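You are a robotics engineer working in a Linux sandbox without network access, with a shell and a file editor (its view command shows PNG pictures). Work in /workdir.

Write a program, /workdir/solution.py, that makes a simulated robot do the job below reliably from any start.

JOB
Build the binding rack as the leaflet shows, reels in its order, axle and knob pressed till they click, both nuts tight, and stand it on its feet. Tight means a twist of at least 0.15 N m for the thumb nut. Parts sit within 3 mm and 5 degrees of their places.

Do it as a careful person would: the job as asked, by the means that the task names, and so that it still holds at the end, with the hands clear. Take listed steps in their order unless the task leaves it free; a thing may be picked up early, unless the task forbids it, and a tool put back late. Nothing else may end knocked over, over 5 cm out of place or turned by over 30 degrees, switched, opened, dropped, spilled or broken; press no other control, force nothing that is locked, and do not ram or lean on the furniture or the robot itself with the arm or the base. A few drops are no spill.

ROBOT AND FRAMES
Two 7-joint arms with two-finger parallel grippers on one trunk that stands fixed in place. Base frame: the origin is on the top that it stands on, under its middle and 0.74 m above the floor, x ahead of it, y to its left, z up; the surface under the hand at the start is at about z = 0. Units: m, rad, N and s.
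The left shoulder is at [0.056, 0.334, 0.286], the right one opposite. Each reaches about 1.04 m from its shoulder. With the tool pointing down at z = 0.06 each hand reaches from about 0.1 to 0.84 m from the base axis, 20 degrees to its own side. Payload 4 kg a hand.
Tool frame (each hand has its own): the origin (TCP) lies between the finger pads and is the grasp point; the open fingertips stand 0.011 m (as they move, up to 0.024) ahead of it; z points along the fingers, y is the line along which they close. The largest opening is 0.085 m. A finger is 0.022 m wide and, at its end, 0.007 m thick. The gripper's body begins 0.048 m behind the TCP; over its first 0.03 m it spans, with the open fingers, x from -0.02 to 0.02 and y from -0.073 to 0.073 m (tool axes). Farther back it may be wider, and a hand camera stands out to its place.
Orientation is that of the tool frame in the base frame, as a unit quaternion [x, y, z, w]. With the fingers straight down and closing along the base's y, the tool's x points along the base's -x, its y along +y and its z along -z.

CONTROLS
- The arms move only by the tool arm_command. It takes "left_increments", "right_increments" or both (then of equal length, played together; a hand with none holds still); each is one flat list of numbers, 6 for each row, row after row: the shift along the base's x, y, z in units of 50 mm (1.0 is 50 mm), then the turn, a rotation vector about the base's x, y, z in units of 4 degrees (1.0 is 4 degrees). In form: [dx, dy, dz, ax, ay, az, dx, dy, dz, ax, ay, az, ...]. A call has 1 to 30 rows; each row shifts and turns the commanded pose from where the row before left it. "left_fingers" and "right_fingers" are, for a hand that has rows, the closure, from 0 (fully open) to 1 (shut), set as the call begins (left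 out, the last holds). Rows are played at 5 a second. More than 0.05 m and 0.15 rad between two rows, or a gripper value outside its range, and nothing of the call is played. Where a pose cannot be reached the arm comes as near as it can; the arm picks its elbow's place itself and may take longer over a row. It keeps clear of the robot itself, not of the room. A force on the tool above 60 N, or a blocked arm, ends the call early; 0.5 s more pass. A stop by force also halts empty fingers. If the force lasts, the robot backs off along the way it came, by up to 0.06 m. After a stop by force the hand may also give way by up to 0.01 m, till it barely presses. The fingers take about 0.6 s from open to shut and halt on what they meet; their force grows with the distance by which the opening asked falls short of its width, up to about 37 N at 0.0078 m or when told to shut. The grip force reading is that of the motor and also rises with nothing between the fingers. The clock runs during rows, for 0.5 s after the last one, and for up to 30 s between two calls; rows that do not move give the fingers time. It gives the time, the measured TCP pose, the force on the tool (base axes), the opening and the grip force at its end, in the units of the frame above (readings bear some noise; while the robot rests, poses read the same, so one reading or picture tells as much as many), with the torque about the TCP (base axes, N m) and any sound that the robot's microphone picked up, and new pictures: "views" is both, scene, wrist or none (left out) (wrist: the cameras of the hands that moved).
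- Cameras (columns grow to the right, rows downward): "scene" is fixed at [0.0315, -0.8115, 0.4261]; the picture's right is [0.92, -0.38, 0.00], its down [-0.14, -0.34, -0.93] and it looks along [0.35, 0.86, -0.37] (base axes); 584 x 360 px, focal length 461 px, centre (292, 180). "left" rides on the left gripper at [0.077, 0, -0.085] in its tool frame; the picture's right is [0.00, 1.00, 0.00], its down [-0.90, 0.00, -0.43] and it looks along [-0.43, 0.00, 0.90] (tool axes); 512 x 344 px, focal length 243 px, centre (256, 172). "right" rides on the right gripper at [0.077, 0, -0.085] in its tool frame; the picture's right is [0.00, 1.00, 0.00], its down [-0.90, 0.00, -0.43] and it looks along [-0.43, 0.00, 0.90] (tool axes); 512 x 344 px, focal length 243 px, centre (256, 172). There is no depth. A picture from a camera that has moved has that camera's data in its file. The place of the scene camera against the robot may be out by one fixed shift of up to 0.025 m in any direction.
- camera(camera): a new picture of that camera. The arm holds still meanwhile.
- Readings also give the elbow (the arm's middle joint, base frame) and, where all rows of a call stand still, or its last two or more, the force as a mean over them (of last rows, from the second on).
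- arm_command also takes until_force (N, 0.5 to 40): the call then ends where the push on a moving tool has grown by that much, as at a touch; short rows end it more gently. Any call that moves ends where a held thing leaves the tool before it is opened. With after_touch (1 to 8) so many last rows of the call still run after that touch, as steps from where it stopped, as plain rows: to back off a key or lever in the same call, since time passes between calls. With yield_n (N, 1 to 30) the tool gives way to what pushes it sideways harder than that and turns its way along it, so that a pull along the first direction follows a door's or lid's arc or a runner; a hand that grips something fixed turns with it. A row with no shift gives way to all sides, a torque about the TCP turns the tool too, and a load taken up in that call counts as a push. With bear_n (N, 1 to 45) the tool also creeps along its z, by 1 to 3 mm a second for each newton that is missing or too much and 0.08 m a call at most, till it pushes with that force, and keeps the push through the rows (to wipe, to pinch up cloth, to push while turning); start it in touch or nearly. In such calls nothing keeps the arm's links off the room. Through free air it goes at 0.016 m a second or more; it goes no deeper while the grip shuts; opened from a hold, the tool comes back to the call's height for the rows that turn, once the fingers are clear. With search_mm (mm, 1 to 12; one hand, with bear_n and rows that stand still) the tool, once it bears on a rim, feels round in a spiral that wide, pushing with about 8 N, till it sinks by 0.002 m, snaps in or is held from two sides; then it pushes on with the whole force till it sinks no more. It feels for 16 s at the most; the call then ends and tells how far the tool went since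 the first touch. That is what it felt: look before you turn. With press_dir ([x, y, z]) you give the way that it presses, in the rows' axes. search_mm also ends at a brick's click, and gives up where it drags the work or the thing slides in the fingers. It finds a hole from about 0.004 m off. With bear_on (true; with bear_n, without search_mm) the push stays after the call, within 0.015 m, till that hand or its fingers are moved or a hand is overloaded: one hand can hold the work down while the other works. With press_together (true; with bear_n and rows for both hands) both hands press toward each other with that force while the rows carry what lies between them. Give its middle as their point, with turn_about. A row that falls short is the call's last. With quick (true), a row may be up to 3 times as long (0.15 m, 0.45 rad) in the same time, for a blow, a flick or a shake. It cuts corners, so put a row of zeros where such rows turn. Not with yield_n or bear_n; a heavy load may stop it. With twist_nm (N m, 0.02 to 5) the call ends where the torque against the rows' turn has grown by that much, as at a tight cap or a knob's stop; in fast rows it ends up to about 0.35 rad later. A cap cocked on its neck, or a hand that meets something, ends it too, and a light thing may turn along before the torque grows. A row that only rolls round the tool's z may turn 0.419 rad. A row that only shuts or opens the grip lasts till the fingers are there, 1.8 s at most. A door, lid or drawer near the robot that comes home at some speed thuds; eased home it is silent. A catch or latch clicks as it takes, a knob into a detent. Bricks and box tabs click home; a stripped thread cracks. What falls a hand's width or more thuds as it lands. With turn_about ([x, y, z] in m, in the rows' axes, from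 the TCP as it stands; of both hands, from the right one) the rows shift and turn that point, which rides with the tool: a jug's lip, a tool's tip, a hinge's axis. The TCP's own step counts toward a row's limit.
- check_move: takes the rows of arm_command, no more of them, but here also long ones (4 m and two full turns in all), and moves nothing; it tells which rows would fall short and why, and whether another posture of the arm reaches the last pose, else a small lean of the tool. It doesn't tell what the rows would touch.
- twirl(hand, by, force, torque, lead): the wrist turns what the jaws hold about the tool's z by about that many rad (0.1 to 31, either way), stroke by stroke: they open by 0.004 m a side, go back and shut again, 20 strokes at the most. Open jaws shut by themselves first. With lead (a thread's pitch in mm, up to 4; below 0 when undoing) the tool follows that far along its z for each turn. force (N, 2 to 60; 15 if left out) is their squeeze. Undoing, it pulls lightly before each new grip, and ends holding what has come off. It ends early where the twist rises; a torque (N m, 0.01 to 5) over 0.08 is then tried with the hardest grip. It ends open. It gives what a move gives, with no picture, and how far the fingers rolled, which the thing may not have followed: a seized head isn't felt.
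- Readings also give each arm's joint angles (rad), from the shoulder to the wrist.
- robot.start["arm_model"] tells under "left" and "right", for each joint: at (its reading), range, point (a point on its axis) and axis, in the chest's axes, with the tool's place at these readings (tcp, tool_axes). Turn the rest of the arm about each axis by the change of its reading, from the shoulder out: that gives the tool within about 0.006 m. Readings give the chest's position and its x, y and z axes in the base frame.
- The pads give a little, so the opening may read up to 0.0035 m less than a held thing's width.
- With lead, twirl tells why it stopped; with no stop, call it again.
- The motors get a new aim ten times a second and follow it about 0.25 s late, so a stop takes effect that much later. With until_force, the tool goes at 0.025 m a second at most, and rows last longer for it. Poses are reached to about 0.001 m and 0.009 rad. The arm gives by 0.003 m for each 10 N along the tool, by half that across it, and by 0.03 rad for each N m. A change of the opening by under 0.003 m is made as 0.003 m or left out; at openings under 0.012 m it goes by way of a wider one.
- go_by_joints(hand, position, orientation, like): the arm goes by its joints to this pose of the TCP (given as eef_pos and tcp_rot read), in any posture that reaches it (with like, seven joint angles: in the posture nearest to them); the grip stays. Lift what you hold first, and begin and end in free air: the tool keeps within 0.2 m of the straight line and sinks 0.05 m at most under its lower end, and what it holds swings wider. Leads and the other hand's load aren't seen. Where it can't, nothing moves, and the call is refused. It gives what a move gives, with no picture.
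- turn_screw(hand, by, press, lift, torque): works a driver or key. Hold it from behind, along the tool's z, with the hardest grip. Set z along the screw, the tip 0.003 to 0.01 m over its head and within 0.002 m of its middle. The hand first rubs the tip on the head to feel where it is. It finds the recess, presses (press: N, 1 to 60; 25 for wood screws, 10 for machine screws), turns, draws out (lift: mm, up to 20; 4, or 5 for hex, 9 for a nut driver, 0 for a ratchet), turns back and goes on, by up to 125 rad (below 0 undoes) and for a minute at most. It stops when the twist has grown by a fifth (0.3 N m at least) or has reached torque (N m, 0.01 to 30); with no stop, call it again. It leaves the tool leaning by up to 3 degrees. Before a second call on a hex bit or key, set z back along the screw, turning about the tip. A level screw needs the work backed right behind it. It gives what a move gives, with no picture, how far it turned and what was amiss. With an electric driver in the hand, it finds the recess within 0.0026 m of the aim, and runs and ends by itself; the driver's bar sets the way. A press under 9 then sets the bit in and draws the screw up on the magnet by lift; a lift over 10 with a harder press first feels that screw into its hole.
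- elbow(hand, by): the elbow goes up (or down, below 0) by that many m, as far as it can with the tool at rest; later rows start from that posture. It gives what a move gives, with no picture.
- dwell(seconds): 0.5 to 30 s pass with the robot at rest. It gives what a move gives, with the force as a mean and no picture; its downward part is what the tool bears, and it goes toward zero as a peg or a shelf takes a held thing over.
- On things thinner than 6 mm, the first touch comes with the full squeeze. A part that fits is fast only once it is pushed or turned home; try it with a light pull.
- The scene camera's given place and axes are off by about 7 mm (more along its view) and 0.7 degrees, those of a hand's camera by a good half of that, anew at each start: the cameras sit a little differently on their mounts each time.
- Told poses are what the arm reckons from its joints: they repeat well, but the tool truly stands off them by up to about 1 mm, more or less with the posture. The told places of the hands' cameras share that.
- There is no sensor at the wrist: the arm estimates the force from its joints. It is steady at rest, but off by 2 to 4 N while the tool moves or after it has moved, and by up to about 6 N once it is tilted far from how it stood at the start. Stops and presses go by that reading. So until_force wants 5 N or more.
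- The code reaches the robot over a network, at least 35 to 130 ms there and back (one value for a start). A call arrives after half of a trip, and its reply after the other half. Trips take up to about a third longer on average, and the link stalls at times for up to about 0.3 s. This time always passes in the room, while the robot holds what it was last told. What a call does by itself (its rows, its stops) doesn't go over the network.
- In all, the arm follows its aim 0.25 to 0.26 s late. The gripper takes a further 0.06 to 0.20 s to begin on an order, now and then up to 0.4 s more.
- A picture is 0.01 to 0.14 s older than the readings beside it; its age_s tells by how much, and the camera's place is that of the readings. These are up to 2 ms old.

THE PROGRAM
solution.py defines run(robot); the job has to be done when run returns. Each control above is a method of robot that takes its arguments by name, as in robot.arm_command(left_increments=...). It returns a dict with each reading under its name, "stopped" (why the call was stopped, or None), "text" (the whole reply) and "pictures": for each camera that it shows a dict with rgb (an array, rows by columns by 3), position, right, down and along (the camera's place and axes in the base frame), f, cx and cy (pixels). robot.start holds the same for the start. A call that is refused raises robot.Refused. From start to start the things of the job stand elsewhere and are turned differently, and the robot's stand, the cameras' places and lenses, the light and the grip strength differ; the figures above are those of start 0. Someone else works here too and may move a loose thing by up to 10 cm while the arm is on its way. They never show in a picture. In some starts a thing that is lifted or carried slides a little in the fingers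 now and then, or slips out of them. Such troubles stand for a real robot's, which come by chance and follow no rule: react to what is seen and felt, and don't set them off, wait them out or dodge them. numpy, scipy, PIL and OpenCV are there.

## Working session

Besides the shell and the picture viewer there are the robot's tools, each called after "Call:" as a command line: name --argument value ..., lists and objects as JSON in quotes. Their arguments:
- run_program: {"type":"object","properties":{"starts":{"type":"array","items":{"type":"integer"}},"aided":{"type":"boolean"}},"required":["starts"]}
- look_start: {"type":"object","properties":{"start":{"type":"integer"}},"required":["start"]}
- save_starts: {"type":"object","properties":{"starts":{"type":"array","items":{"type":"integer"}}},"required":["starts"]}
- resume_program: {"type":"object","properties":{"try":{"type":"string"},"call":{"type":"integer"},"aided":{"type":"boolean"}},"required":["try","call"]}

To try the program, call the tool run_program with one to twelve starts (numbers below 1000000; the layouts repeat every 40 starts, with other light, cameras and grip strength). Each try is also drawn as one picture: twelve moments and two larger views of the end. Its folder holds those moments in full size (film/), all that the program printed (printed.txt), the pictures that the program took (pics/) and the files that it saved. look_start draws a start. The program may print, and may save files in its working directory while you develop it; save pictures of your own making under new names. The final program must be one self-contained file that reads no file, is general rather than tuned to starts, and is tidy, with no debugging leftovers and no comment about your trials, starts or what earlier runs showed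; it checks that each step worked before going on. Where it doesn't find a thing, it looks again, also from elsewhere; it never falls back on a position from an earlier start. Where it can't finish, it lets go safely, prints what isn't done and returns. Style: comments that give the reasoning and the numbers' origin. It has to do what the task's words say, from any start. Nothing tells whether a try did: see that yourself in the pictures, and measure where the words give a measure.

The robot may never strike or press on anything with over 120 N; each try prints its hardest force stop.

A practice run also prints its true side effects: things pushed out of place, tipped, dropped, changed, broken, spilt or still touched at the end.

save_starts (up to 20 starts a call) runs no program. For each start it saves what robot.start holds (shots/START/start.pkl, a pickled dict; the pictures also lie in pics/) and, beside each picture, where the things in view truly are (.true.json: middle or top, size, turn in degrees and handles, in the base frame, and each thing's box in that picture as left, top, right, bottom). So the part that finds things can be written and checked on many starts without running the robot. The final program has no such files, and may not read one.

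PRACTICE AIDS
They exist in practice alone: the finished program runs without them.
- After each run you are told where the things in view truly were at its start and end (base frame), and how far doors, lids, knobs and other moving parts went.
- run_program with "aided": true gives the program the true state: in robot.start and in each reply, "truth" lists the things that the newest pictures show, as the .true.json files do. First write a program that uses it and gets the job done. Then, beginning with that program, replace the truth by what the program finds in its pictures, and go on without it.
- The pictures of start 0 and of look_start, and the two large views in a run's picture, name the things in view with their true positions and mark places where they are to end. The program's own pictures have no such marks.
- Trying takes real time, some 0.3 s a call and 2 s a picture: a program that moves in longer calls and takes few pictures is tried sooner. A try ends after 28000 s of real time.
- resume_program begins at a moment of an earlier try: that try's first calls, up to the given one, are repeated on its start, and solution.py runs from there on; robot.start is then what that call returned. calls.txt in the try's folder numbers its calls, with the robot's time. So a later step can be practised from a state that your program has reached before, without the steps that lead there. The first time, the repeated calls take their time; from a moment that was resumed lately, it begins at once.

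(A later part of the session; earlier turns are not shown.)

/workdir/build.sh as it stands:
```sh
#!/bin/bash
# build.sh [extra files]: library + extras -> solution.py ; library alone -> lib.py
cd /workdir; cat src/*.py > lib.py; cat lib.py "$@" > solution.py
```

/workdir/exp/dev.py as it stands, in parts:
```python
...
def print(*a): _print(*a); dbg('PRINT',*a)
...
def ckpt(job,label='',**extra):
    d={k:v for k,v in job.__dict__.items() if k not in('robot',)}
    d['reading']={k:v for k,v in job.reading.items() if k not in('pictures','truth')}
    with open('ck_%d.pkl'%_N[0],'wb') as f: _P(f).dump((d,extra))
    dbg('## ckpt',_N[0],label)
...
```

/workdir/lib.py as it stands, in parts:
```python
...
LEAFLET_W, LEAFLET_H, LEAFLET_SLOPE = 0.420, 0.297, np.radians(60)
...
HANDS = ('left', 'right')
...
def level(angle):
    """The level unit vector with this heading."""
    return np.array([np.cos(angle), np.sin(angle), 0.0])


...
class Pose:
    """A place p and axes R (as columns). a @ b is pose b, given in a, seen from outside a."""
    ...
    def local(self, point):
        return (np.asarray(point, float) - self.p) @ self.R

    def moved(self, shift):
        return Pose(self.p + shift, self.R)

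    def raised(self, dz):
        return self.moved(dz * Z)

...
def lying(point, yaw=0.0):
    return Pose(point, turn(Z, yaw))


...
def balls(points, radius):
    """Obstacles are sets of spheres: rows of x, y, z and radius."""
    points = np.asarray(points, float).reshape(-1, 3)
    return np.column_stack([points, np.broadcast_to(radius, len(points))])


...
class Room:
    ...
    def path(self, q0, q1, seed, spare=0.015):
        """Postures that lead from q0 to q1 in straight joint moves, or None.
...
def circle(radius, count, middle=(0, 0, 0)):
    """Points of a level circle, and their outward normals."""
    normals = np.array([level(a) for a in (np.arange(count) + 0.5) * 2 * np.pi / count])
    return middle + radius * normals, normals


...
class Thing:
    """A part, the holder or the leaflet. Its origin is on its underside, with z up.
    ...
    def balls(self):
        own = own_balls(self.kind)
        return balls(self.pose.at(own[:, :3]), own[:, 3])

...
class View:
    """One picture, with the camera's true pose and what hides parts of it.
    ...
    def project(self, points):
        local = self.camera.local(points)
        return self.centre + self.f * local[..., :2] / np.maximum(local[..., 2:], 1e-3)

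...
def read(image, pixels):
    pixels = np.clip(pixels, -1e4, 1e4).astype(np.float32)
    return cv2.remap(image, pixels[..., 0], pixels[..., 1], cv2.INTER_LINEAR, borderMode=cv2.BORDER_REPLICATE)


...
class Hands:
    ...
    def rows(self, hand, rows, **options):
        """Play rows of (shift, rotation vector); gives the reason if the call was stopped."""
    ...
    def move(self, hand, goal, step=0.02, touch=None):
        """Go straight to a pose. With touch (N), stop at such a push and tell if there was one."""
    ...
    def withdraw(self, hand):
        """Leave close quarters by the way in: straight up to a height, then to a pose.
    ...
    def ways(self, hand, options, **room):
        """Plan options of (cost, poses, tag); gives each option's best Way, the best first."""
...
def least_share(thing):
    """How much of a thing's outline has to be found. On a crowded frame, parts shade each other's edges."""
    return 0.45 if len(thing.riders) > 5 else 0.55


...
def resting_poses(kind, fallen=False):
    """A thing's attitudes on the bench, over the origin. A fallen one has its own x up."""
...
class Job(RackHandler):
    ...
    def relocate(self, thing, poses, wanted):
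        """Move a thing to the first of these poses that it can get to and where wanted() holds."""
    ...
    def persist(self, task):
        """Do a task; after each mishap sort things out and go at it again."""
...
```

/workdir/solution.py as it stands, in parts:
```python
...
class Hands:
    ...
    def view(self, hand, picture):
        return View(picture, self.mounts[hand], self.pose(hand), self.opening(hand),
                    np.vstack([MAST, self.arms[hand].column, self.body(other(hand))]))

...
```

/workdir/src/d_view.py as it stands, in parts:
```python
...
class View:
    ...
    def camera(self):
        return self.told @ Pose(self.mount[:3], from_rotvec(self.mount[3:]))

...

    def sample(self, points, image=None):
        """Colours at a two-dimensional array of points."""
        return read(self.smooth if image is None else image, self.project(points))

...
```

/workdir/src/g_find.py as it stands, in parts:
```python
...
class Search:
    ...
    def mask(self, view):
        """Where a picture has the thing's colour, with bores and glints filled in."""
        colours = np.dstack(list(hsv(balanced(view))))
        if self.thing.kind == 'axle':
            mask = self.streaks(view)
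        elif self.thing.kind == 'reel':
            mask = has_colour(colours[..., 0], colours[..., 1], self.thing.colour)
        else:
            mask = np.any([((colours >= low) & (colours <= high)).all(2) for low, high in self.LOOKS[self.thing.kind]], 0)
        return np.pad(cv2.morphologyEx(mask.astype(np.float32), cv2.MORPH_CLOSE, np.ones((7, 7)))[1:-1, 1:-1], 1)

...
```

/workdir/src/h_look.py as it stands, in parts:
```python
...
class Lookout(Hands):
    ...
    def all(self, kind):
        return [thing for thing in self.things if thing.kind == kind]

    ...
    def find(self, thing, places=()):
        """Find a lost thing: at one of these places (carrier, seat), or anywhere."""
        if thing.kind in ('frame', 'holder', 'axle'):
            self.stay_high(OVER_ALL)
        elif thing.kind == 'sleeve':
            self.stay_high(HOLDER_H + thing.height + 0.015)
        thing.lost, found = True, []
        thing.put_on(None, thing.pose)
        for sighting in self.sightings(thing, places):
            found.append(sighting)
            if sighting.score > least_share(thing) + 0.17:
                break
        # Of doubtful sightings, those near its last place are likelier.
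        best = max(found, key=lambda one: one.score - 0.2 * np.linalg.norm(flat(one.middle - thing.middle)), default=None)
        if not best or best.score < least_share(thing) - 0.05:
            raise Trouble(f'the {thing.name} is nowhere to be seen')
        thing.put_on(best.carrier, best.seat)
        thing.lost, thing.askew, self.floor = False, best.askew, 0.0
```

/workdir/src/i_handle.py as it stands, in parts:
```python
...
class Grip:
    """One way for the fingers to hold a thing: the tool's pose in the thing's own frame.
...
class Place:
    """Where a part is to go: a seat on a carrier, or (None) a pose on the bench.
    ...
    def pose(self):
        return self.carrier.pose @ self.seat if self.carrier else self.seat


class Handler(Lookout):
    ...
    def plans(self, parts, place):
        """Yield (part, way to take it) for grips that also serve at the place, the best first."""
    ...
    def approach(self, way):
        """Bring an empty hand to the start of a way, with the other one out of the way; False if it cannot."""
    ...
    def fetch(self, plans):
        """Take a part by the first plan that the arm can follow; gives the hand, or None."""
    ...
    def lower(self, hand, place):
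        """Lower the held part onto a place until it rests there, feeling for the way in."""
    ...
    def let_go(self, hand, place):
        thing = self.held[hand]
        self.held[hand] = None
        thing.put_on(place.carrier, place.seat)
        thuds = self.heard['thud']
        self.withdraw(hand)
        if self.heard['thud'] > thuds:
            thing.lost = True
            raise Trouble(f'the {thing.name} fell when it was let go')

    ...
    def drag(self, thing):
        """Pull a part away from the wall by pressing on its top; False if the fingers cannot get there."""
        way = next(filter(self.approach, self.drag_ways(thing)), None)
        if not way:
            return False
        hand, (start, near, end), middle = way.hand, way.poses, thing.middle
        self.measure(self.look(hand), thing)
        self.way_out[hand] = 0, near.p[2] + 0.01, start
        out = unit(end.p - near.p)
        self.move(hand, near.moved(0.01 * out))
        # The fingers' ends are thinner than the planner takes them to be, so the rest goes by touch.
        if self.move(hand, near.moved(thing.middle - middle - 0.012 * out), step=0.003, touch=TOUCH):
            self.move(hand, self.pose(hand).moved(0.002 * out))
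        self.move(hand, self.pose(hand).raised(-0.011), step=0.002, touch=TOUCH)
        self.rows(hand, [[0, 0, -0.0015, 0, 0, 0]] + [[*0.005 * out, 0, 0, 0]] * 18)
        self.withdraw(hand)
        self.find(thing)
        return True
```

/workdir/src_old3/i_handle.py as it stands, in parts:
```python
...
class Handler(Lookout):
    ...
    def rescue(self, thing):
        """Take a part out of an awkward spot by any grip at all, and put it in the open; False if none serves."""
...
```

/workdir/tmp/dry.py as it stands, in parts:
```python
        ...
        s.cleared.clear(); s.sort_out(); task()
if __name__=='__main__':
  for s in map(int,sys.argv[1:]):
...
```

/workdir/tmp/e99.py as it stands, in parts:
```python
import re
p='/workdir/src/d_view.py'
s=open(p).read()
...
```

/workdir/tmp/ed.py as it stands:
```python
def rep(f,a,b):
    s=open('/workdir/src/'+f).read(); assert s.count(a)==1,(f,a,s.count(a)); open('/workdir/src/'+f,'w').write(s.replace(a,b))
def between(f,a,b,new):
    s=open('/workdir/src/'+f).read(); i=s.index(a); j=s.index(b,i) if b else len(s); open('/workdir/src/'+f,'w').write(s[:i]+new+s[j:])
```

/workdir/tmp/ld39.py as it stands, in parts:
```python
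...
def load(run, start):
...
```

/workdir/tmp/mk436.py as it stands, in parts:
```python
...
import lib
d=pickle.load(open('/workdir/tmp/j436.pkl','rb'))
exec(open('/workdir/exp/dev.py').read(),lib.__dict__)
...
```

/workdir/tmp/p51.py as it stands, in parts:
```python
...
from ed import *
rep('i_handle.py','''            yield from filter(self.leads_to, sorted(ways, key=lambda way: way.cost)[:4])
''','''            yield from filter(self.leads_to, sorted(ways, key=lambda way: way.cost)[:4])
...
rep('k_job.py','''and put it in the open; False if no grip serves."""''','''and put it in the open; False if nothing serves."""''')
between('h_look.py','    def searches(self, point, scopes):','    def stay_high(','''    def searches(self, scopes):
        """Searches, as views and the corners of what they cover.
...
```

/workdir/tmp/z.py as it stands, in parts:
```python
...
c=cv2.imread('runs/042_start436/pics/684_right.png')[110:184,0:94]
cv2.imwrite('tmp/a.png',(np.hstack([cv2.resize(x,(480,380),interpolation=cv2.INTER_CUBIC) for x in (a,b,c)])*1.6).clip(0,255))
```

```bash
cd /workdir && grep -v -E "^ +[0-9]+ t" runs/045_start436/dev.txt | grep -v -E "OFF|measure_hold" | cut -c1-170; sed -n '/== rescue/,/== find/p' runs/045_start436/dev.txt | cut -c1-150 | head -30
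```

```text
    screw_plans -> [(np.float64(4.07), 'left', 3.0), (np.float64(3.03), 'left', 4.5)] cpu 1
== make_room ['frame']
    screw_plans -> [(np.float64(4.07), 'left', 3.0), (np.float64(3.03), 'left', 4.5)] cpu 1
    screw_plans -> [(np.float64(4.07), 'left', 3.0), (np.float64(3.03), 'left', 4.5)] cpu 1
    screw_plans -> [(np.float64(2.09), 'left', 4.5), (np.float64(3.48), 'left', 4.5), (np.float64(3.96), 'left', 4.5)] cpu 1
    screw_plans -> [(np.float64(1.69), 'left', 4.5), (np.float64(1.66), 'left', 4.5), (np.float64(3.67), 'left', 3.0), (np.float64(4.71), 'left', 1.5)] cpu 1
PRINT Mishap: the nut slipped out of the right hand
== find nut [0.4804 0.0369 0.3472] 0
    sightings v625 3 size 0.34 0.55 [0.358 0.185 0.021] t55 A | 0.48 [0.322 0.132 0.016] t51 A cpu 2
    sightings v635 3 size 0.18 0.72 [0.324 0.104 0.012] t48 A | 0.54 [0.323 0.145 0.016] t46 A | 0.51 [0.307 0.132 0.091] t118 A cpu 2
    sightings v645 3 size 0.18  cpu 3
    sightings v655 3 size 0.80 0.97 [0.101 0.24  0.006] t0 cpu 1
    sightings v664 3 size 0.18 0.99 [0.101 0.239 0.006] t0 cpu 0
    find -> [0.1006 0.2392 0.0065] tilt 0  None est-true [-0.4  0.2 -0.5] tilt 180 cpu 11
    screw_plans -> [(np.float64(0.95), 'right', 4.5), (np.float64(2.39), 'right', 4.5), (np.float64(1.09), 'right', 4.5), (np.float64(3.67), 'left', 4.5)] cpu 2
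    screw_plans -> [(np.float64(1.01), 'right', 4.5), (np.float64(1.42), 'left', 4.5), (np.float64(1.93), 'right', 4.5), (np.float64(1.34), 'left', 4.5)] cpu 2
## ckpt 671 step 15
== take nut [ 0.1006  0.2392 -0.    ] left lean 38 side -75 cost 0.57
    measure v676 nut True 29/1.00 29/1.00 29/1.00 moved [-0.1  0.2 -0. ] turn [-0. -0.  0.] est-true [-0.5  0.5 -0.5] tilt 180
    measure v679 nut True 29/0.97 29/0.97 29/0.97 moved [-0.3  0.1 -0. ] turn [-0. -0.  0.] est-true [-0.8  0.5 -0.5] tilt 180
## ckpt 686 lower 15
== bring left nut frame [0.3398 0.179  0.202 ] [-0. -0.  1.]
    measure v690 frame True 197/0.77 197/0.76 197/0.77 moved [-0.5  0.1  0. ] turn [ 0.  -0.  -0.2] est-true [0.1 0.6 0.5] tilt 0 dyaw 0.0
    lower -> nut off seat [-0.1 -0.2  6.3] cpu 0
## ckpt 698 tighten 15
    screw_plans -> [(np.float64(1.16), 'right', 4.5), (np.float64(2.64), 'right', 4.5), (np.float64(1.3), 'right', 4.5), (np.float64(3.33), 'left', 4.5)] cpu 2
== reach_round right lean 68 [-0.0015  0.0083  0.1257] cost 0.34 route 3 frame [ 0.2955  0.0998 -0.    ] yaw -174
    measure v704 frame True 461/0.73 461/0.74 461/0.74 moved [-1.  2.  0.] turn [-0.   0.   0.1] est-true [-1.   2.6  0.5] tilt 0 dyaw 0.1
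    measure v716 frame True 283/0.84 283/0.84 283/0.84 moved [ 0.9 -2.1 -0. ] turn [0. 0. 0.] est-true [-0.   0.5  0.5] tilt 0 dyaw 0.1
    wrench -> True turns 6.15 cpu 0
## ckpt 802 press_home 15
## ckpt 802 step 16
== make_room ['nut', 'frame']
== rescue nut [0.6977 0.6358 0.0065] 0
    measure v809 nut True 23/0.74 23/0.74 17/0.35 moved [-0.6 -0.1 -0. ] turn [-0. -0.  0.] est-true [ 351.1  458.7 -202.5] tilt 180
== find nut [ 0.6971  0.6357 -0.    ] 0
    sightings v823 1 size 0.21 0.61 [0.652 0.56  0.006] t0 cpu 0
    sightings v830 2 size 0.18 0.93 [0.652 0.56  0.007] t0 cpu 0
    find -> [0.6523 0.5599 0.0065] tilt 0  None est-true [ 306.3  382.9 -202.5] tilt 180 cpu 1
    rescue -> True cpu 2
    make_room -> cpu 16
== take nut [0.6523 0.5599 0.    ] left lean 38 side -105 cost 0.34
    measure v842 nut True 29/0.90 29/0.90 29/0.90 moved [-0.1  0.7 -0. ] turn [-0.  0.  0.] est-true [ 306.2  383.5 -202.5] tilt 180
    measure v845 nut True 29/0.83 29/0.83 29/0.79 moved [ 0.2  0.3 -0. ] turn [ 0.  0. -0.] est-true [ 306.4  383.8 -202.5] tilt 180
## ckpt 854 lower 16
== bring left nut frame [0.2359 0.1677 0.202 ] [ 0. -0.  1.]
    measure v858 frame True 277/0.22 277/0.76 277/0.76 moved [ 1.6  3.8 -0. ] turn [-0. -0. -7.] est-true [-0.4 -0.7  0.5] tilt 0 dyaw 0.1
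    measure v861 frame True 281/0.81 281/0.80 281/0.80 moved [-0.1  0.6 -0. ] turn [ 0.   0.  -0.1] est-true [-0.5 -0.   0.5] tilt 0 dyaw 0.1
    lower -> nut off seat [0.2 0.4 6.3] cpu 1
## ckpt 869 tighten 16
    screw_plans -> [(np.float64(1.08), 'right', 4.5), (np.float64(1.35), 'right', 4.5), (np.float64(1.54), 'left', 4.5), (np.float64(1.67), 'left', 4.5)] cpu 2
== reach_round right lean 68 [-0.0042  0.0073  0.1257] cost 0.33 route 3 frame [ 0.293  0.104 -0.   ] yaw 179
    measure v876 frame True 380/0.65 380/0.65 380/0.65 moved [-1.4  2.4  0. ] turn [-0.   0.  -0.3] est-true [-1.8  2.3  0.5] tilt 0 dyaw -0.2
    measure v884 frame True 310/0.81 310/0.81 310/0.81 moved [ 1.4 -2.1 -0. ] turn [ 0.  -0.   0.1] est-true [-0.5  0.2  0.5] tilt 0 dyaw -0.2
    wrench -> True turns 6.18 cpu 0
## ckpt 990 press_home 16
## ckpt 990 step 17
== take knob [0.141 0.062 0.   ] left lean 0 side 165 cost 0.89
    measure v996 knob True 31/1.00 31/1.00 31/1.00 moved [ 0.9 -1.  -0. ] turn [-0. -0.  0.] est-true [-0.1 -0.1  0. ] tilt 0
    measure v999 knob True 31/1.00 31/1.00 31/1.00 moved [-0.   0.1 -0. ] turn [-0. -0.  0.] est-true [-0.1  0.1  0. ] tilt 0
## ckpt 1008 lower 17
== bring left knob frame [0.2928 0.1042 0.202 ] [-0. -0.  1.]
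    measure v1012 frame True 280/0.81 280/0.81 280/0.81 moved [ 0.4 -0.9 -0. ] turn [-0.  -0.  -3.8] est-true [-0.1 -0.7  0.5] tilt 0 dyaw 0.0
    measure v1015 frame True 273/0.85 273/0.85 273/0.84 moved [ 0.3  0.5 -0. ] turn [-0.  -0.   0.1] est-true [ 0.1 -0.1  0.5] tilt 0 dyaw 0.1
    lower -> knob off seat [ 0.8 -0.2  2.3] cpu 1
## ckpt 1028 press_home 17
## ckpt 1028 step 18
## ckpt 1028 stand_up 18
## ckpt 1028 press_home 18
== reach_round left lean 55 [-0.0013  0.0073  0.0885] cost 0.80 route 9 frame [ 0.2913  0.104  -0.    ] yaw 175
    measure v1033 frame True 461/0.75 460/0.75 460/0.74 moved [-0.  -0.4 -0. ] turn [0.  0.  0.5] est-true [ 0.1 -0.5  0.5] tilt 0 dyaw 0.6
    measure v1049 frame True 445/0.71 444/0.71 444/0.71 moved [-0.6 -0.2  0. ] turn [-0.   0.  -0.2] est-true [ 0.6  1.3 -0. ] tilt 90 dyaw -0.3
real 2474 s, cpu 54 s
== rescue nut [0.6977 0.6358 0.0065] 0
  803 t1442 r1353 go_by r   [ 0.3831 -0.2335  0.2951] F [ 0.8 -2.   0.5] w 0.07 dq 0.01 
  804 t1445 r1354 go_by r   [ 0.2363 -0.5072  0.4502] F [ 1.9 -0.2 -0.9] w 0.07 dq 0.04 
  805 t1446 r1355 arm_c l 1 {'left_fingers': 1.0} [0.2366 0.5065 0.4499] F [ 0.8  1.3 -0.5] w 0.0  
  806 t1451 r1359 go_by l   [0.4194 0.4722 0.2032] F [-0.2 -0.3 -0.1] w 0.0 dq 0.07 
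  807 t1456 r1362 go_by l   [0.6419 0.5398 0.0996] F [-0.4  0.3 -0.6] w 0.0 dq 0.01 
    OFF v809 rail sleeve [0.243, 0.179, 0.058] tilt 0 nearest sleeve [ -7. -11.  -1.]  
    OFF v809 rail sleeve [0.242, 0.179, 0.145] tilt 0 nearest sleeve [ -6. -11.  -1.]  
    measure v809 nut True 23/0.74 23/0.74 17/0.35 moved [-0.6 -0.1 -0. ] turn [-0. -0.  0.] est-true [ 351.1  458.7 -202.5] tilt 180
  810 t1459 r1365 arm_c l 7  [0.6769 0.5999 0.0387] F [0.3 0.9 0.7] w 0.0  
  811 t1461 r1367 arm_c l 10 {'until_force': 7.0} [0.6875 0.6191 0.0402] F [-1.  -0.6  2.3] w 0.0  
  812 t1464 r1370 arm_c l 8 {'until_force': 7.0} [0.6875 0.6191 0.0326] F [-1.9 -1.   6.4] w 0.0  
  813 t1468 r1376 arm_c l 19  [0.6439 0.5448 0.0325] F [1.1 2.5 6.1] w 0.0  
  814 t1469 r1378 arm_c l 1 {'left_fingers': 0.94} [0.6437 0.5447 0.0327] F [0.3 0.2 0.6] w 0.0059  
  815 t1471 r1379 arm_c l 4  [0.6423 0.5412 0.0442] F [-0.4 -0.1  0.4] w 0.0059  
  816 t1472 r1380 arm_c l 4 {'until_force': 7.0} [0.6439 0.5456 0.0496] F [-0.6 -1.7  0.4] w 0.0059  
  817 t1474 r1380 arm_c l 5  [0.6416 0.5389 0.0997] F [ 0.3 -1.1  1.4] w 0.0059  
== find nut [ 0.6971  0.6357 -0.    ] 0
```

```bash
cd /workdir && cat > tmp/p52.py <<'E'
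import sys; sys.path.insert(0,'/workdir/tmp')
from ed import *
rep('i_handle.py','''        self.withdraw(hand)
        self.find(thing)
        return True
''','''        thing.pose = thing.pose.moved(0.09 * out)
        self.withdraw(hand)
        self.find(thing)
        return True
''')
rep('i_handle.py','''        self.rows(hand, [[0, 0, -0.0015, 0, 0, 0]] + [[*0.005''','''        # Aiming 1.5 mm lower keeps up a push of about 6 N.
        self.rows(hand, [[0, 0, -0.0015, 0, 0, 0]] + [[*0.005''')
rep('h_look.py','''            if sighting.score > least_share(thing) + 0.17:
''','''            # An outline that is free to tilt also fits some nooks of the rack.
            if sighting.score > least_share(thing) + 0.17 + 0.08 * sighting.askew:
''')
E
./py tmp/p52.py; cat > exp/wall.py <<'E'
def _shove(job,thing,spot,side,lie=None):
    d=level(np.radians(side)); start=np.append(job.corner-spot,0)-0.13*d
    if lie is None:
        assert job.relocate(thing,[Pose(start)],lambda:True)
    else:
        place=Place(None,lying(start+0.003*Z,np.radians(lie))@resting_poses(thing.kind,True)[0],slack=0.03)
        hand=job.fetch(job.plans([thing],place)); job.lower(hand,place); job.let_go(hand,place)
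    g=Grip(thing.kind,-65,start-0.06*d,side,0.001,0.003); g.opening=0
    way=[w for h in HANDS for w in job.ways(h,[(0,[g.pose.raised(0.08),g.pose],g)],opening=0,mate=thing)][0]
    assert job.approach(way); h=way.hand
    job.move(h,g.pose); job.move(h,g.pose.moved(0.2*d),step=0.006,touch=7)
    job.move(h,job.pose(h).moved(-0.05*d)); job.move(h,way.poses[0])
    thing.pose=thing.pose.moved(-0.1*d); thing.lost=True
    ckpt(job,'shoved '+thing.name)
    try:
        job.find(thing); job.rescue(thing)
    except Trouble as e: print('FAILED',thing.name,e); thing.lost=False; [job.withdraw(h) for h in HANDS]
def _build(job):
    _shove(job,max(job.all('spacer'),key=lambda t:t.pose.p[1]),(0,0),45)
    _shove(job,job.all('knob')[0],(0.3,0),90)
    _shove(job,max(job.all('spacer'),key=lambda t:-t.pose.p[1]),(0,0.2),0)
Job.build=_build
E
./build.sh exp/dev.py exp/wall.py
```

```text
(no output)
```

Call:
run_program --starts '[436]' --aided true

```text
start 436: the program ran to its end; ended at 117 s after 51 calls; force stops 0; side effects: none; picture: runs/046_start436/film.png
truly, at the start (base frame, m): rack frame middle [0.292, 0.136, 0.107], turned -177.0 degrees; spacer ring middle [0.441, -0.065, 0.005], turned -138.0 degrees; binding reel middle [0.212, -0.162, 0.015], turned -17.0 degrees; spacer ring middle [0.47, -0.204, 0.005], turned 45.0 degrees; binding reel middle [0.415, -0.279, 0.015], turned -12.0 degrees; spacer ring middle [0.408, 0.211, 0.005], turned 88.0 degrees; binding reel middle [0.4, -0.19, 0.015], turned 119.0 degrees; spacer ring middle [0.459, 0.041, 0.005], turned -110.0 degrees; binding reel middle [0.215, -0.259, 0.015], turned 26.0 degrees; rail sleeve middle [0.507, 0.376, 0.06], turned -96.0 degrees; rail sleeve middle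 [0.502, 0.326, 0.06], turned -96.0 degrees; rail sleeve middle [0.498, 0.276, 0.06], turned -96.0 degrees; rail sleeve middle [0.493, 0.226, 0.06], turned -96.0 degrees; end cheek middle [0.16, 0.524, 0.007], turned -14.0 degrees; reel axle middle [0.513, 0.428, 0.11], turned -96.0 degrees; rail holder middle [0.503, 0.328, 0.02], turned -96.0 degrees
truly, at the end (base frame, m): rack frame middle [0.292, 0.136, 0.107], turned -177.0 degrees; spacer ring middle [0.441, -0.065, 0.005], turned -138.0 degrees; binding reel middle [0.212, -0.162, 0.015], turned -17.0 degrees; spacer ring middle [0.47, -0.204, 0.005], turned 45.0 degrees; binding reel middle [0.415, -0.279, 0.015], turned -12.0 degrees; spacer ring middle [0.653, 0.549, 0.005], turned -127.0 degrees; binding reel middle [0.4, -0.19, 0.015], turned 119.0 degrees; spacer ring middle [0.459, 0.041, 0.005], turned -110.0 degrees; binding reel middle [0.215, -0.259, 0.015], turned 26.0 degrees; spacer ring middle [0.245, -0.088, 0.005], turned 6.0 degrees; rail sleeve middle [0.507, 0.376, 0.06], turned -96.0 degrees; rail sleeve middle [0.502, 0.326, 0.06], turned -96.0 degrees; rail sleeve middle [0.498, 0.276, 0.06], turned -96.0 degrees; rail sleeve middle [0.493, 0.226, 0.06], turned -96.0 degrees; end cheek middle [0.16, 0.524, 0.007], turned -14.0 degrees; reel axle middle [0.513, 0.428, 0.11], turned -96.0 degrees
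EXC IndexError: list index out of range
```

```bash
cd /workdir && python3 - <<'E'
s=open('exp/wall.py').read()
a=s.index("    g=Grip("); b=s.index("    assert job.approach")
s=s[:a]+'''    gs=[Grip(thing.kind,l,start-0.04*d,side,0.001,0.003) for l in (-65,-58,-50,-42)]
    for g in gs: g.opening=0
    way=min([w for h in HANDS for w in job.ways(h,[(k,[g.pose.raised(0.05),g.pose],g) for k,g in enumerate(gs)],opening=0,mate=thing)],key=lambda w:w.cost); g=way.tag
'''+s[b:]
s=s.replace("def _build(job):\n","def _build(job):\n    job.persist(job.step)\n")
open('exp/wall.py','w').write(s)
E
./build.sh exp/dev.py exp/wall.py
```

```text
(no output)
```

Call:
run_program --starts '[436]' --aided true

```text
start 436: the program ran to its end; ended at 405 s after 201 calls; force stops 0; side effects: none; picture: runs/047_start436/film.png
truly, at the start (base frame, m): rack frame middle [0.292, 0.136, 0.107], turned -177.0 degrees; spacer ring middle [0.441, -0.065, 0.005], turned -138.0 degrees; binding reel middle [0.212, -0.162, 0.015], turned -17.0 degrees; spacer ring middle [0.47, -0.204, 0.005], turned 45.0 degrees; binding reel middle [0.415, -0.279, 0.015], turned -12.0 degrees; spacer ring middle [0.408, 0.211, 0.005], turned 88.0 degrees; binding reel middle [0.4, -0.19, 0.015], turned 119.0 degrees; spacer ring middle [0.459, 0.041, 0.005], turned -110.0 degrees; binding reel middle [0.215, -0.259, 0.015], turned 26.0 degrees; rail sleeve middle [0.507, 0.376, 0.06], turned -96.0 degrees; rail sleeve middle [0.502, 0.326, 0.06], turned -96.0 degrees; rail sleeve middle [0.498, 0.276, 0.06], turned -96.0 degrees; rail sleeve middle [0.493, 0.226, 0.06], turned -96.0 degrees; end cheek middle [0.16, 0.524, 0.007], turned -14.0 degrees; reel axle middle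 [0.513, 0.428, 0.11], turned -96.0 degrees; rail holder middle [0.503, 0.328, 0.02], turned -96.0 degrees
truly, at the end (base frame, m): rack frame middle [0.291, 0.137, 0.107], turned -177.0 degrees; spacer ring middle [0.441, -0.065, 0.005], turned -138.0 degrees; binding reel middle [0.212, -0.162, 0.015], turned -17.0 degrees; spacer ring middle [0.47, -0.204, 0.005], turned 45.0 degrees; binding reel middle [0.415, -0.279, 0.015], turned -12.0 degrees; binding reel middle [0.4, -0.19, 0.015], turned 119.0 degrees; spacer ring middle [0.459, 0.041, 0.005], turned -110.0 degrees; binding reel middle [0.215, -0.259, 0.015], turned 26.0 degrees; spacer ring middle [0.245, -0.088, 0.005], turned 6.0 degrees; rail sleeve middle [0.507, 0.376, 0.06], turned -96.0 degrees; rail sleeve middle [0.502, 0.326, 0.06], turned -96.0 degrees; rail sleeve middle [0.497, 0.276, 0.06], turned -96.0 degrees; rail sleeve middle [0.493, 0.226, 0.06], turned -96.0 degrees; end cheek middle [0.16, 0.524, 0.007], turned -14.0 degrees; reel axle middle [0.293, 0.104, 0.108], turned -147.0 degrees; axle knob middle [0.445, 0.509, 0.01], turned -108.0 degrees
EXC ValueError: min() iterable argument is empty
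```

```bash
cd /workdir && grep -v -E "^ +[0-9]+ t" runs/047_start436/dev.txt | grep -v -E "OFF|measure_hold|screw_pl" | cut -c1-170; grep -B4 "shoved" runs/047_start436/dev.txt | cut -c1-150
```

```text
## ckpt 24 step 0
== take axle [0.5128 0.4281 0.004 ] left lean 0 side -51 cost 0.11
    measure v29 axle True 50/0.88 50/0.86 50/0.86 moved [ 0.2  0.  -0. ] turn [ 0. -0. -0.] est-true [-0.1  0.1  0.5] tilt 0
    measure v32 axle True 50/0.82 50/0.80 50/0.80 moved [ 0.5 -1.  -0. ] turn [ 0.  0. -0.] est-true [ 0.5 -0.8  0.5] tilt 0
## ckpt 39 lower 0
== bring left axle frame [0.2939 0.1029 0.002 ] [-0. -0.  1.]
    measure v43 frame True 82/0.99 82/0.99 82/0.99 moved [ 0.2  0.  -0. ] turn [-0. -0. -0.] est-true [ 0.3 -0.1  0.5] tilt 0 dyaw 0.1
    lower -> axle off seat [-0.8 -0.3  1.3] cpu 0
## ckpt 62 press_home 0
== take spacer [ 0.4083  0.2109 -0.    ] left lean 38 side 105 cost 0.67
    measure v67 spacer True 25/1.00 25/1.00 25/1.00 moved [0.5 0.  0. ] turn [ 0.  0. -0.] est-true [ 0.8 -0.  -0. ] tilt 0
    measure v70 spacer True 25/1.00 25/1.00 25/1.00 moved [0.2 0.  0. ] turn [ 0.  0. -0.] est-true [ 1. -0. -0.] tilt 0
## ckpt 77 lower 1
== bring left spacer None [0.6531 0.5481 0.    ] [0. 0. 1.]
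    lower -> spacer off seat [0.9 0.3 0.3] cpu 0
## ckpt 101 shoved spacer
== find spacer [0.5824 0.4774 0.    ] 0
    sightings v106 3 size 0.33 0.71 [0.739 0.639 0.005] t0 | 0.70 [0.511 0.332 0.018] t24 A cpu 3
    sightings v116 1 size 0.09 0.64 [0.739 0.639 0.005] t0 cpu 0
    sightings v121 3 size 0.18 0.55 [0.505 0.264 0.107] t87 A | 0.46 [0.504 0.258 0.093] t81 A cpu 3
    sightings v131 3 size 0.56 0.90 [0.631 0.139 0.007] t60 A | 0.82 [0.547 0.141 0.014] t65 A | 0.79 [0.673 0.14  0.007] t60 A cpu 4
    sightings v141 3 size 0.18 0.46 [0.635 0.152 0.023] t50 A cpu 3
    sightings v153 3 size 0.18 0.55 [0.62  0.15  0.011] t90 cpu 3
    sightings v164 2 size 0.18 0.84 [0.591 0.139 0.009] t52 A | 0.65 [0.627 0.147 0.018] t54 A cpu 2
    find -> [0.5906 0.1393 0.0087] tilt 52 ASKEW None est-true [149.6 204.3   3.7] tilt 0 cpu 22
== rescue spacer [0.5906 0.1393 0.0087] 0
    rescue -> False cpu 0
== take knob [0.1406 0.0617 0.    ] left lean 0 side 165 cost 0.91
    measure v178 knob True 31/1.00 31/1.00 31/1.00 moved [ 1.1 -0.7 -0. ] turn [-0. -0.  0.] 
    measure v181 knob True 31/1.00 31/1.00 31/1.00 moved [ 0.2  0.1 -0. ] turn [-0. -0.  0.] est-true [-0.1  0.1  0. ] tilt 0
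## ckpt 188 lower 1
== bring left knob None [0.445 0.51  0.   ] [0. 0. 1.]
    lower -> knob off seat [-0.1 -0.2 -0.2] cpu 1
Traceback (most recent call last):
  File "solution.py", line 2868, in run
    job.build()
    ~~~~~~~~~^^
  File "solution.py", line 3030, in _build
    _shove(job,job.all('knob')[0],(0.3,0),90)
    ~~~~~~^^^^^^^^^^^^^^^^^^^^^^^^^^^^^^^^^^^
  File "solution.py", line 3018, in _shove
    way=min([w for h in HANDS for w in job.ways(h,[(k,[g.pose.raised(0.05),g.pose],g) for k,g in enumerate(gs)],opening=0,mate=thing)],key=lambda w:w.cost); g=way.tag
ValueError: min() iterable argument is empty

PRINT EXC ValueError: min() iterable argument is empty
real 310 s, cpu 35 s
  98 t177 r141 arm_c l 5  [0.618  0.5139 0.0286] F [-0.3 -2.5 -0.5] w 0.0  
  99 t184 r148 arm_c l 30 {'until_force': 7} [0.7235 0.6175 0.0282] F [1.1 1.4 0.2] w 0.0  ["stopped in row 28 (left hand): the force on the tool chan
  100 t186 r149 arm_c l 5  [0.6887 0.5815 0.0284] F [0.  0.4 0.1] w 0.0  
  101 t188 r151 arm_c l 8  [0.6185 0.5135 0.0791] F [-1.1 -0.8 -0.4] w 0.0  
## ckpt 101 shoved spacer
```

```bash
cd /workdir && cat > tmp/v47.py <<'E'
import sys,pickle,glob; sys.path.insert(0,'/workdir')
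from lib import *
def loadv(run):
    V={}
    for f in sorted(glob.glob(f'runs/{run}/views_*.pkl')):
        f=open(f,'rb')
        while True:
            try: d=pickle.load(f)
            except EOFError: break
            v=View(d['picture'],d['mount'],Pose(d['p'],d['R']),d['opening'],d['parts']); v.d=d; V[d['n']]=v
    return V
if __name__=='__main__':
    V=loadv('047_start436'); print(list(V))
    ims=[]
    for n in [116,131]+[k for k in V if 140<k<170][::2]:
        v=V[n]; im=cv2.resize((v.rgb[...,::-1]*1.3).clip(0,255).astype(np.uint8),None,fx=1,fy=1)
        L=[Thing(k,Pose(p,R)) for k,_,p,R,_ in v.d['things'] if k=='leaflet'][0]
        b=L.balls(); b=b[(b[:,2]<0.02)&(b[:,1]>0.1)]
        for px in v.project(b[:,:3]): cv2.circle(im,px.round().astype(int).tolist(),1,(0,255,0),-1)
        for p in [(0.591,0.139,0.009),(0.631,0.139,0.007),(0.739,0.639,0.005)]: cv2.circle(im,v.project(np.array(p)).round().astype(int).tolist(),16,(255,255,0),1)
        cv2.putText(im,str(n),(5,15),0,0.5,(0,255,255)); ims.append(im)
    ims=ims[:6]
    cv2.imwrite('tmp/a.png',np.vstack([np.hstack(ims[:3]),np.hstack(ims[3:])]))
E
./py tmp/v47.py; ls tmp/*.py | tr '\n' ' ' | cut -c1-1500; grep -l searches.pkl tmp/*.py
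```

```text
[0, 3, 6, 9, 12, 15, 18, 21, 24, 29, 32, 43, 67, 70, 81, 106, 109, 112, 116, 121, 124, 128, 131, 134, 137, 141, 145, 149, 153, 156, 160, 164, 169, 178, 181, 193]
tmp/a1.py tmp/a2.py tmp/a3.py tmp/a4.py tmp/a5.py tmp/a6.py tmp/a7.py tmp/c436.py tmp/c436b.py tmp/c436c.py tmp/c51.py tmp/c58.py tmp/c96.py tmp/col.py tmp/dry.py tmp/e1.py tmp/e100.py tmp/e101.py tmp/e102.py tmp/e103.py tmp/e2.py tmp/e3.py tmp/e30.py tmp/e31.py tmp/e32.py tmp/e33.py tmp/e34.py tmp/e35.py tmp/e36.py tmp/e4.py tmp/e99.py tmp/e_1.py tmp/e_2.py tmp/e_3.py tmp/e_4.py tmp/e_5.py tmp/e_fit1.py tmp/ed.py tmp/endm.py tmp/f1.py tmp/f2.py tmp/f3.py tmp/g1.py tmp/g2.py tmp/holdev.py tmp/holds.py tmp/hv.py tmp/k1.py tmp/k2.py tmp/ld39.py tmp/lf.py tmp/m.py tmp/mk436.py tmp/names.py tmp/names2.py tmp/nz.py tmp/p50.py tmp/p51.py tmp/p52.py tmp/q1.py tmp/r8.py tmp/sl.py tmp/sr.py tmp/sr_old.py tmp/state.py tmp/sv.py tmp/t1.py tmp/t2.py tmp/t3.py tmp/t30.py tmp/t39.py tmp/t39b.py tmp/t39c.py tmp/t39d.py tmp/t39e.py tmp/t4.py tmp/t5.py tmp/t6.py tmp/t7.py tmp/t8.py tmp/t9.py tmp/tip.py tmp/tq.py tmp/tq2.py tmp/u1.py tmp/u2.py tmp/u3.py tmp/v.py tmp/v47.py tmp/w.py tmp/w1.py tmp/w2.py tmp/w3.py tmp/w4.py tmp/w5.py tmp/w6.py tmp/w7.py tmp/z.py 
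tmp/sr.py
```

View /workdir/tmp/a.png

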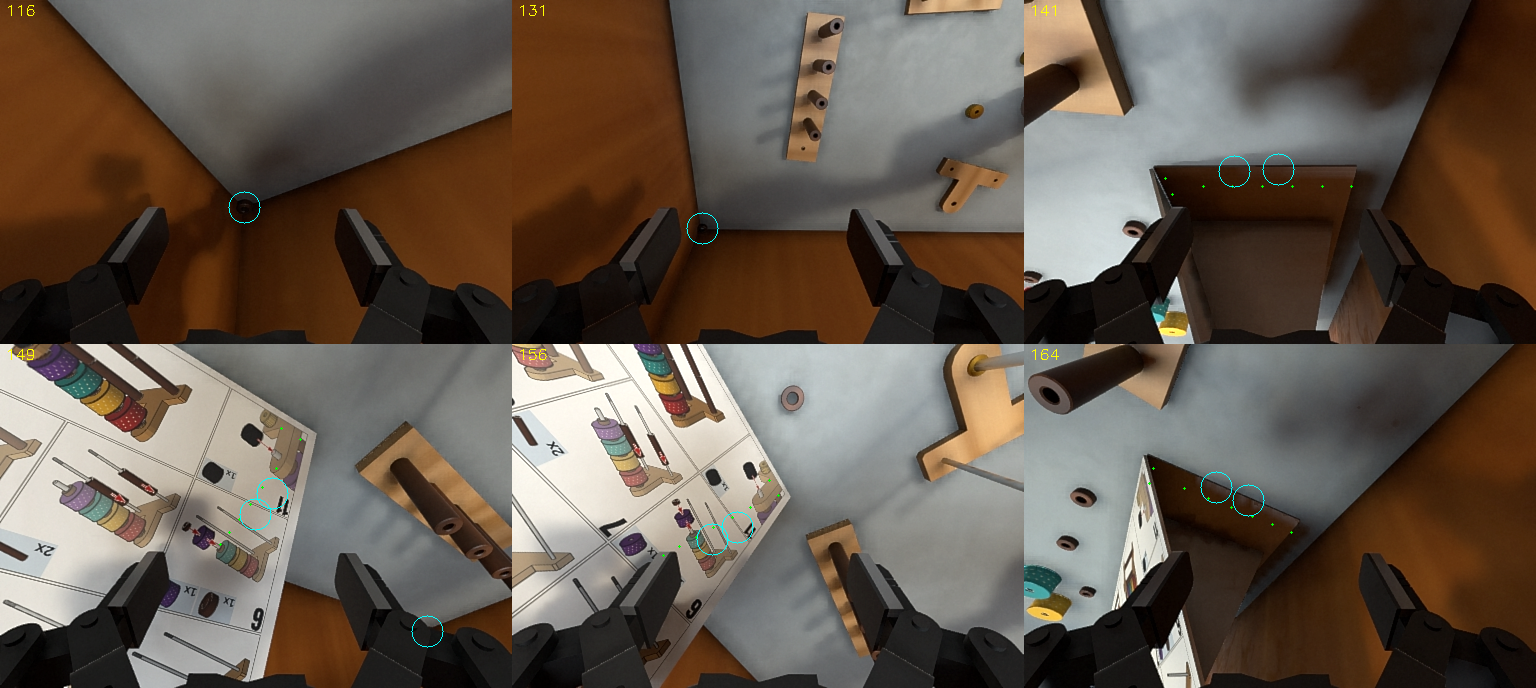

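```bash
cd /workdir && cat > tmp/v47b.py <<'E'
import sys; sys.path.insert(0,'/workdir/tmp')
from v47 import *
V=loadv('047_start436')
for n,pts in ((141,[(130,166),(333,165),(168,221),(308,221)]),(164,[(121,111),(274,177)])):
    v=V[n]; c=v.camera; L=[Pose(p,R) for k,_,p,R,_ in v.d['things'] if k=='leaflet'][0]
    for px in pts:
        d=c.R@np.append((np.array(px)-v.centre)/v.f,1); print(n,L.local(c.p+d*(0.003-c.p[2])/d[2]).round(3))
print(LEAFLET_W,LEAFLET_H)
E
./py tmp/v47b.py; cat tmp/sr.py; grep -n -A8 -E "^def (cores|room_taken|slab_balls)" src/*.py | cut -d- -f3- ; ls runs/*/searches.pkl -s | awk '$1>0' | wc -l
```

```text
141 [0.005 0.212 0.005]
141 [0.193 0.212 0.005]
141 [0.019 0.127 0.005]
141 [0.181 0.126 0.005]
164 [0.002 0.209 0.005]
164 [0.192 0.208 0.005]
0.42 0.297
"""Replay every search of some runs offline."""
from off import *
import sys,functools
NAME={v:k for k,v in KIND.items()}
FIX=np.vstack([MAST]+[Arm(load(0),h).column for h in HANDS])
@functools.cache
def VIEWS(d): return {v.rec['n']:v for v in views_of(d,True)[0]}
def searches(d,kinds=None,n=None):
    for r in dumps(d+'/searches.pkl'):
        if kinds and r['things'][r['k']][0] not in kinds or n and r['views'][0]!=n: continue
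        T=[Thing(k,Pose(p,R),c) for k,c,p,R,_ in r['things']]
        for t,x in zip(T,r['things']):
            if x[4] is not None: t.put_on(T[x[4]],T[x[4]].pose.inverse()@t.pose)
        t=T[r['k']]; t.lost=True; V=[VIEWS(d)[n] for n in r['views']]
        S=Search(V,r['low'],r['high'],t,T[:r['k']],FIX); S.n=r['views'][0]; S.d=d
        S.places=[(None if c is None else T[c],Pose(p,R)) for c,p,R in r['places']]
        near=V+[v for n,v in VIEWS(d).items() if abs(n-S.n)<25 and 'searches' in v.rec['stack']]
        c=[x for v in near for x in (v.rec['truth'] or []) if x['name']==NAME.get(t.kind)]
        c=[x for x in c if all(np.linalg.norm(k.middle-x['centre'])>0.006 for k in S.known if k.kind==t.kind)]
        S.true=c[0] if c else None
        yield S
def show(S,x): return '%.2f %s t%.0f%s%s'%(x.score,((x.middle-S.true['centre'])*1000).round(0) if S.true else x.middle.round(3),np.degrees(np.arccos(np.clip(x.seat.R[2,2],-1,1))),' A'*bool(x.askew),' seat'*bool(x.carrier))
if __name__=='__main__':
  for d in sys.argv[2:]:
    for S in searches(d,sys.argv[1].split(',') if sys.argv[1]!='all' else None):
        c=time.process_time(); R=S.sightings(S.places)
        print(d.split('/')[-1],'v%d'%S.n,S.thing.name,'size %.2f'%(S.high-S.low).max(),S.true and (S.true['centre'],S.true['tilt']),'->',' | '.join(show(S,x) for x in R[:3]),'cpu %.1f'%(time.process_time()-c),flush=True)
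src/a_head.py:169:def cores(spheres):
    """Spheres bulge out of what they stand for; shrunk like this they lie just within it."""
    return balls(spheres[:, :3], np.maximum(0.55 * spheres[:, 3], spheres[:, 3] - 0.008))


src/a_head.py:174:def slab_balls(x0, x1, y0, y1, height):
    """Spheres that fill a board lying on z = 0; they bulge out of it by about 2 mm."""
    r = height / 2
    xs = line([x0 + r], [x1 - r], 1.6 * r)[:, 0]
    ys = line([y0 + r], [y1 - r], 1.6 * r)[:, 0]
    return balls([(x, y, r) for x in xs for y in ys], r + 0.002)



src/g_find.py:178:def room_taken(thing, others, gap=0.0):
    """Whether a thing would stand where one of these things, or sets of spheres, is."""
    own = spheres_of([thing, *thing.riders])
    cloud = np.vstack([o if isinstance(o, np.ndarray) else o.balls() for o in others] + [np.zeros((0, 4))])
    apart = np.linalg.norm(own[:, None, :3] - cloud[:, :3], axis=2) - own[:, 3:] - cloud[:, 3]
    return bool((apart < gap).any())


def detect(views, low, high, kinds, known, robot_parts, least=0.55):
66
```

```bash
cd /workdir && grep -n -B3 -A3 "^LEAFLET_W" src/a_head.py; cat > tmp/p53.py <<'E'
import sys; sys.path.insert(0,'/workdir/tmp')
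from ed import *
rep('d_view.py','''    def sample(self, points, image=None):''','''    def bench_points(self):
        """Where each pixel's ray meets the bench's level."""
        across, down = (np.indices(self.rgb.shape[:2])[::-1] - self.centre[:, None, None]) / self.f
        rays = np.dstack([across, down, np.ones_like(down)]) @ self.camera.R.T
        return self.camera.p - rays * self.camera.p[2] / np.minimum(rays[..., 2:], -1e-3)

    def sample(self, points, image=None):''')
rep('g_find.py','''        return np.pad(cv2.morphologyEx(mask''','''        for leaflet in (t for t in self.known if t.kind == 'leaflet'):
            # Its stand has a foot plate, 193 mm deep and as wide as the sheet, that is as brown as some parts.
            mask &= (np.abs(leaflet.pose.local(view.bench_points())[..., :2] - (0.0965, 0))
                     > (0.1, LEAFLET_W / 2 + 0.004)).any(2)
        return np.pad(cv2.morphologyEx(mask''')
E
./py tmp/p53.py; ./build.sh; cp final_v2.py solution.py; ./py tmp/sr.py all runs/047_start436
```

```text
40-HOLDER_HALF, HOLDER_H, PEG_TOP = (0.1275, 0.030), 0.016, 0.040
41-SOCKET_X, PEG_XS = -0.100, (-0.047, 0.003, 0.053, 0.103)
42-# The leaflet is an A3 sheet on a stand; the bench stands in a corner of the room.
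43:LEAFLET_W, LEAFLET_H, LEAFLET_SLOPE = 0.420, 0.297, np.radians(60)
44-BENCH_DEPTH, BENCH_WIDTH = 0.79, 1.17
45-# Where its view from above shows the four reels, from the fixed cheek to the knob.
46-LEAFLET_REELS = [(0.088 + 0.0193 * k, 0.044, 0) for k in range(4)]
047_start436 v106 spacer size 0.33 ([0.739, 0.639, 0.005], 0) -> 0.71 [-0. -0. -0.] t0 | 0.70 [-228. -307.   13.] t24 A cpu 3.4
047_start436 v116 spacer size 0.09 ([0.739, 0.639, 0.005], 0) -> 0.60 [-5. -5.  7.] t90 cpu 0.2
047_start436 v121 spacer size 0.18 ([0.739, 0.639, 0.005], 0) ->  cpu 3.1
047_start436 v131 spacer size 0.56 ([0.739, 0.639, 0.005], 0) -> 0.80 [ 0.  0. -0.] t0 | 0.67 [ -26. -510.    9.] t91 A | 0.53 [-232. -360.  112.] t90 A cpu 3.4
047_start436 v141 spacer size 0.18 ([0.739, 0.639, 0.005], 0) ->  cpu 2.6
047_start436 v153 spacer size 0.18 ([0.739, 0.639, 0.005], 0) -> 0.55 [-119. -489.    6.] t90 cpu 2.8
047_start436 v164 spacer size 0.18 None ->  cpu 1.4
```

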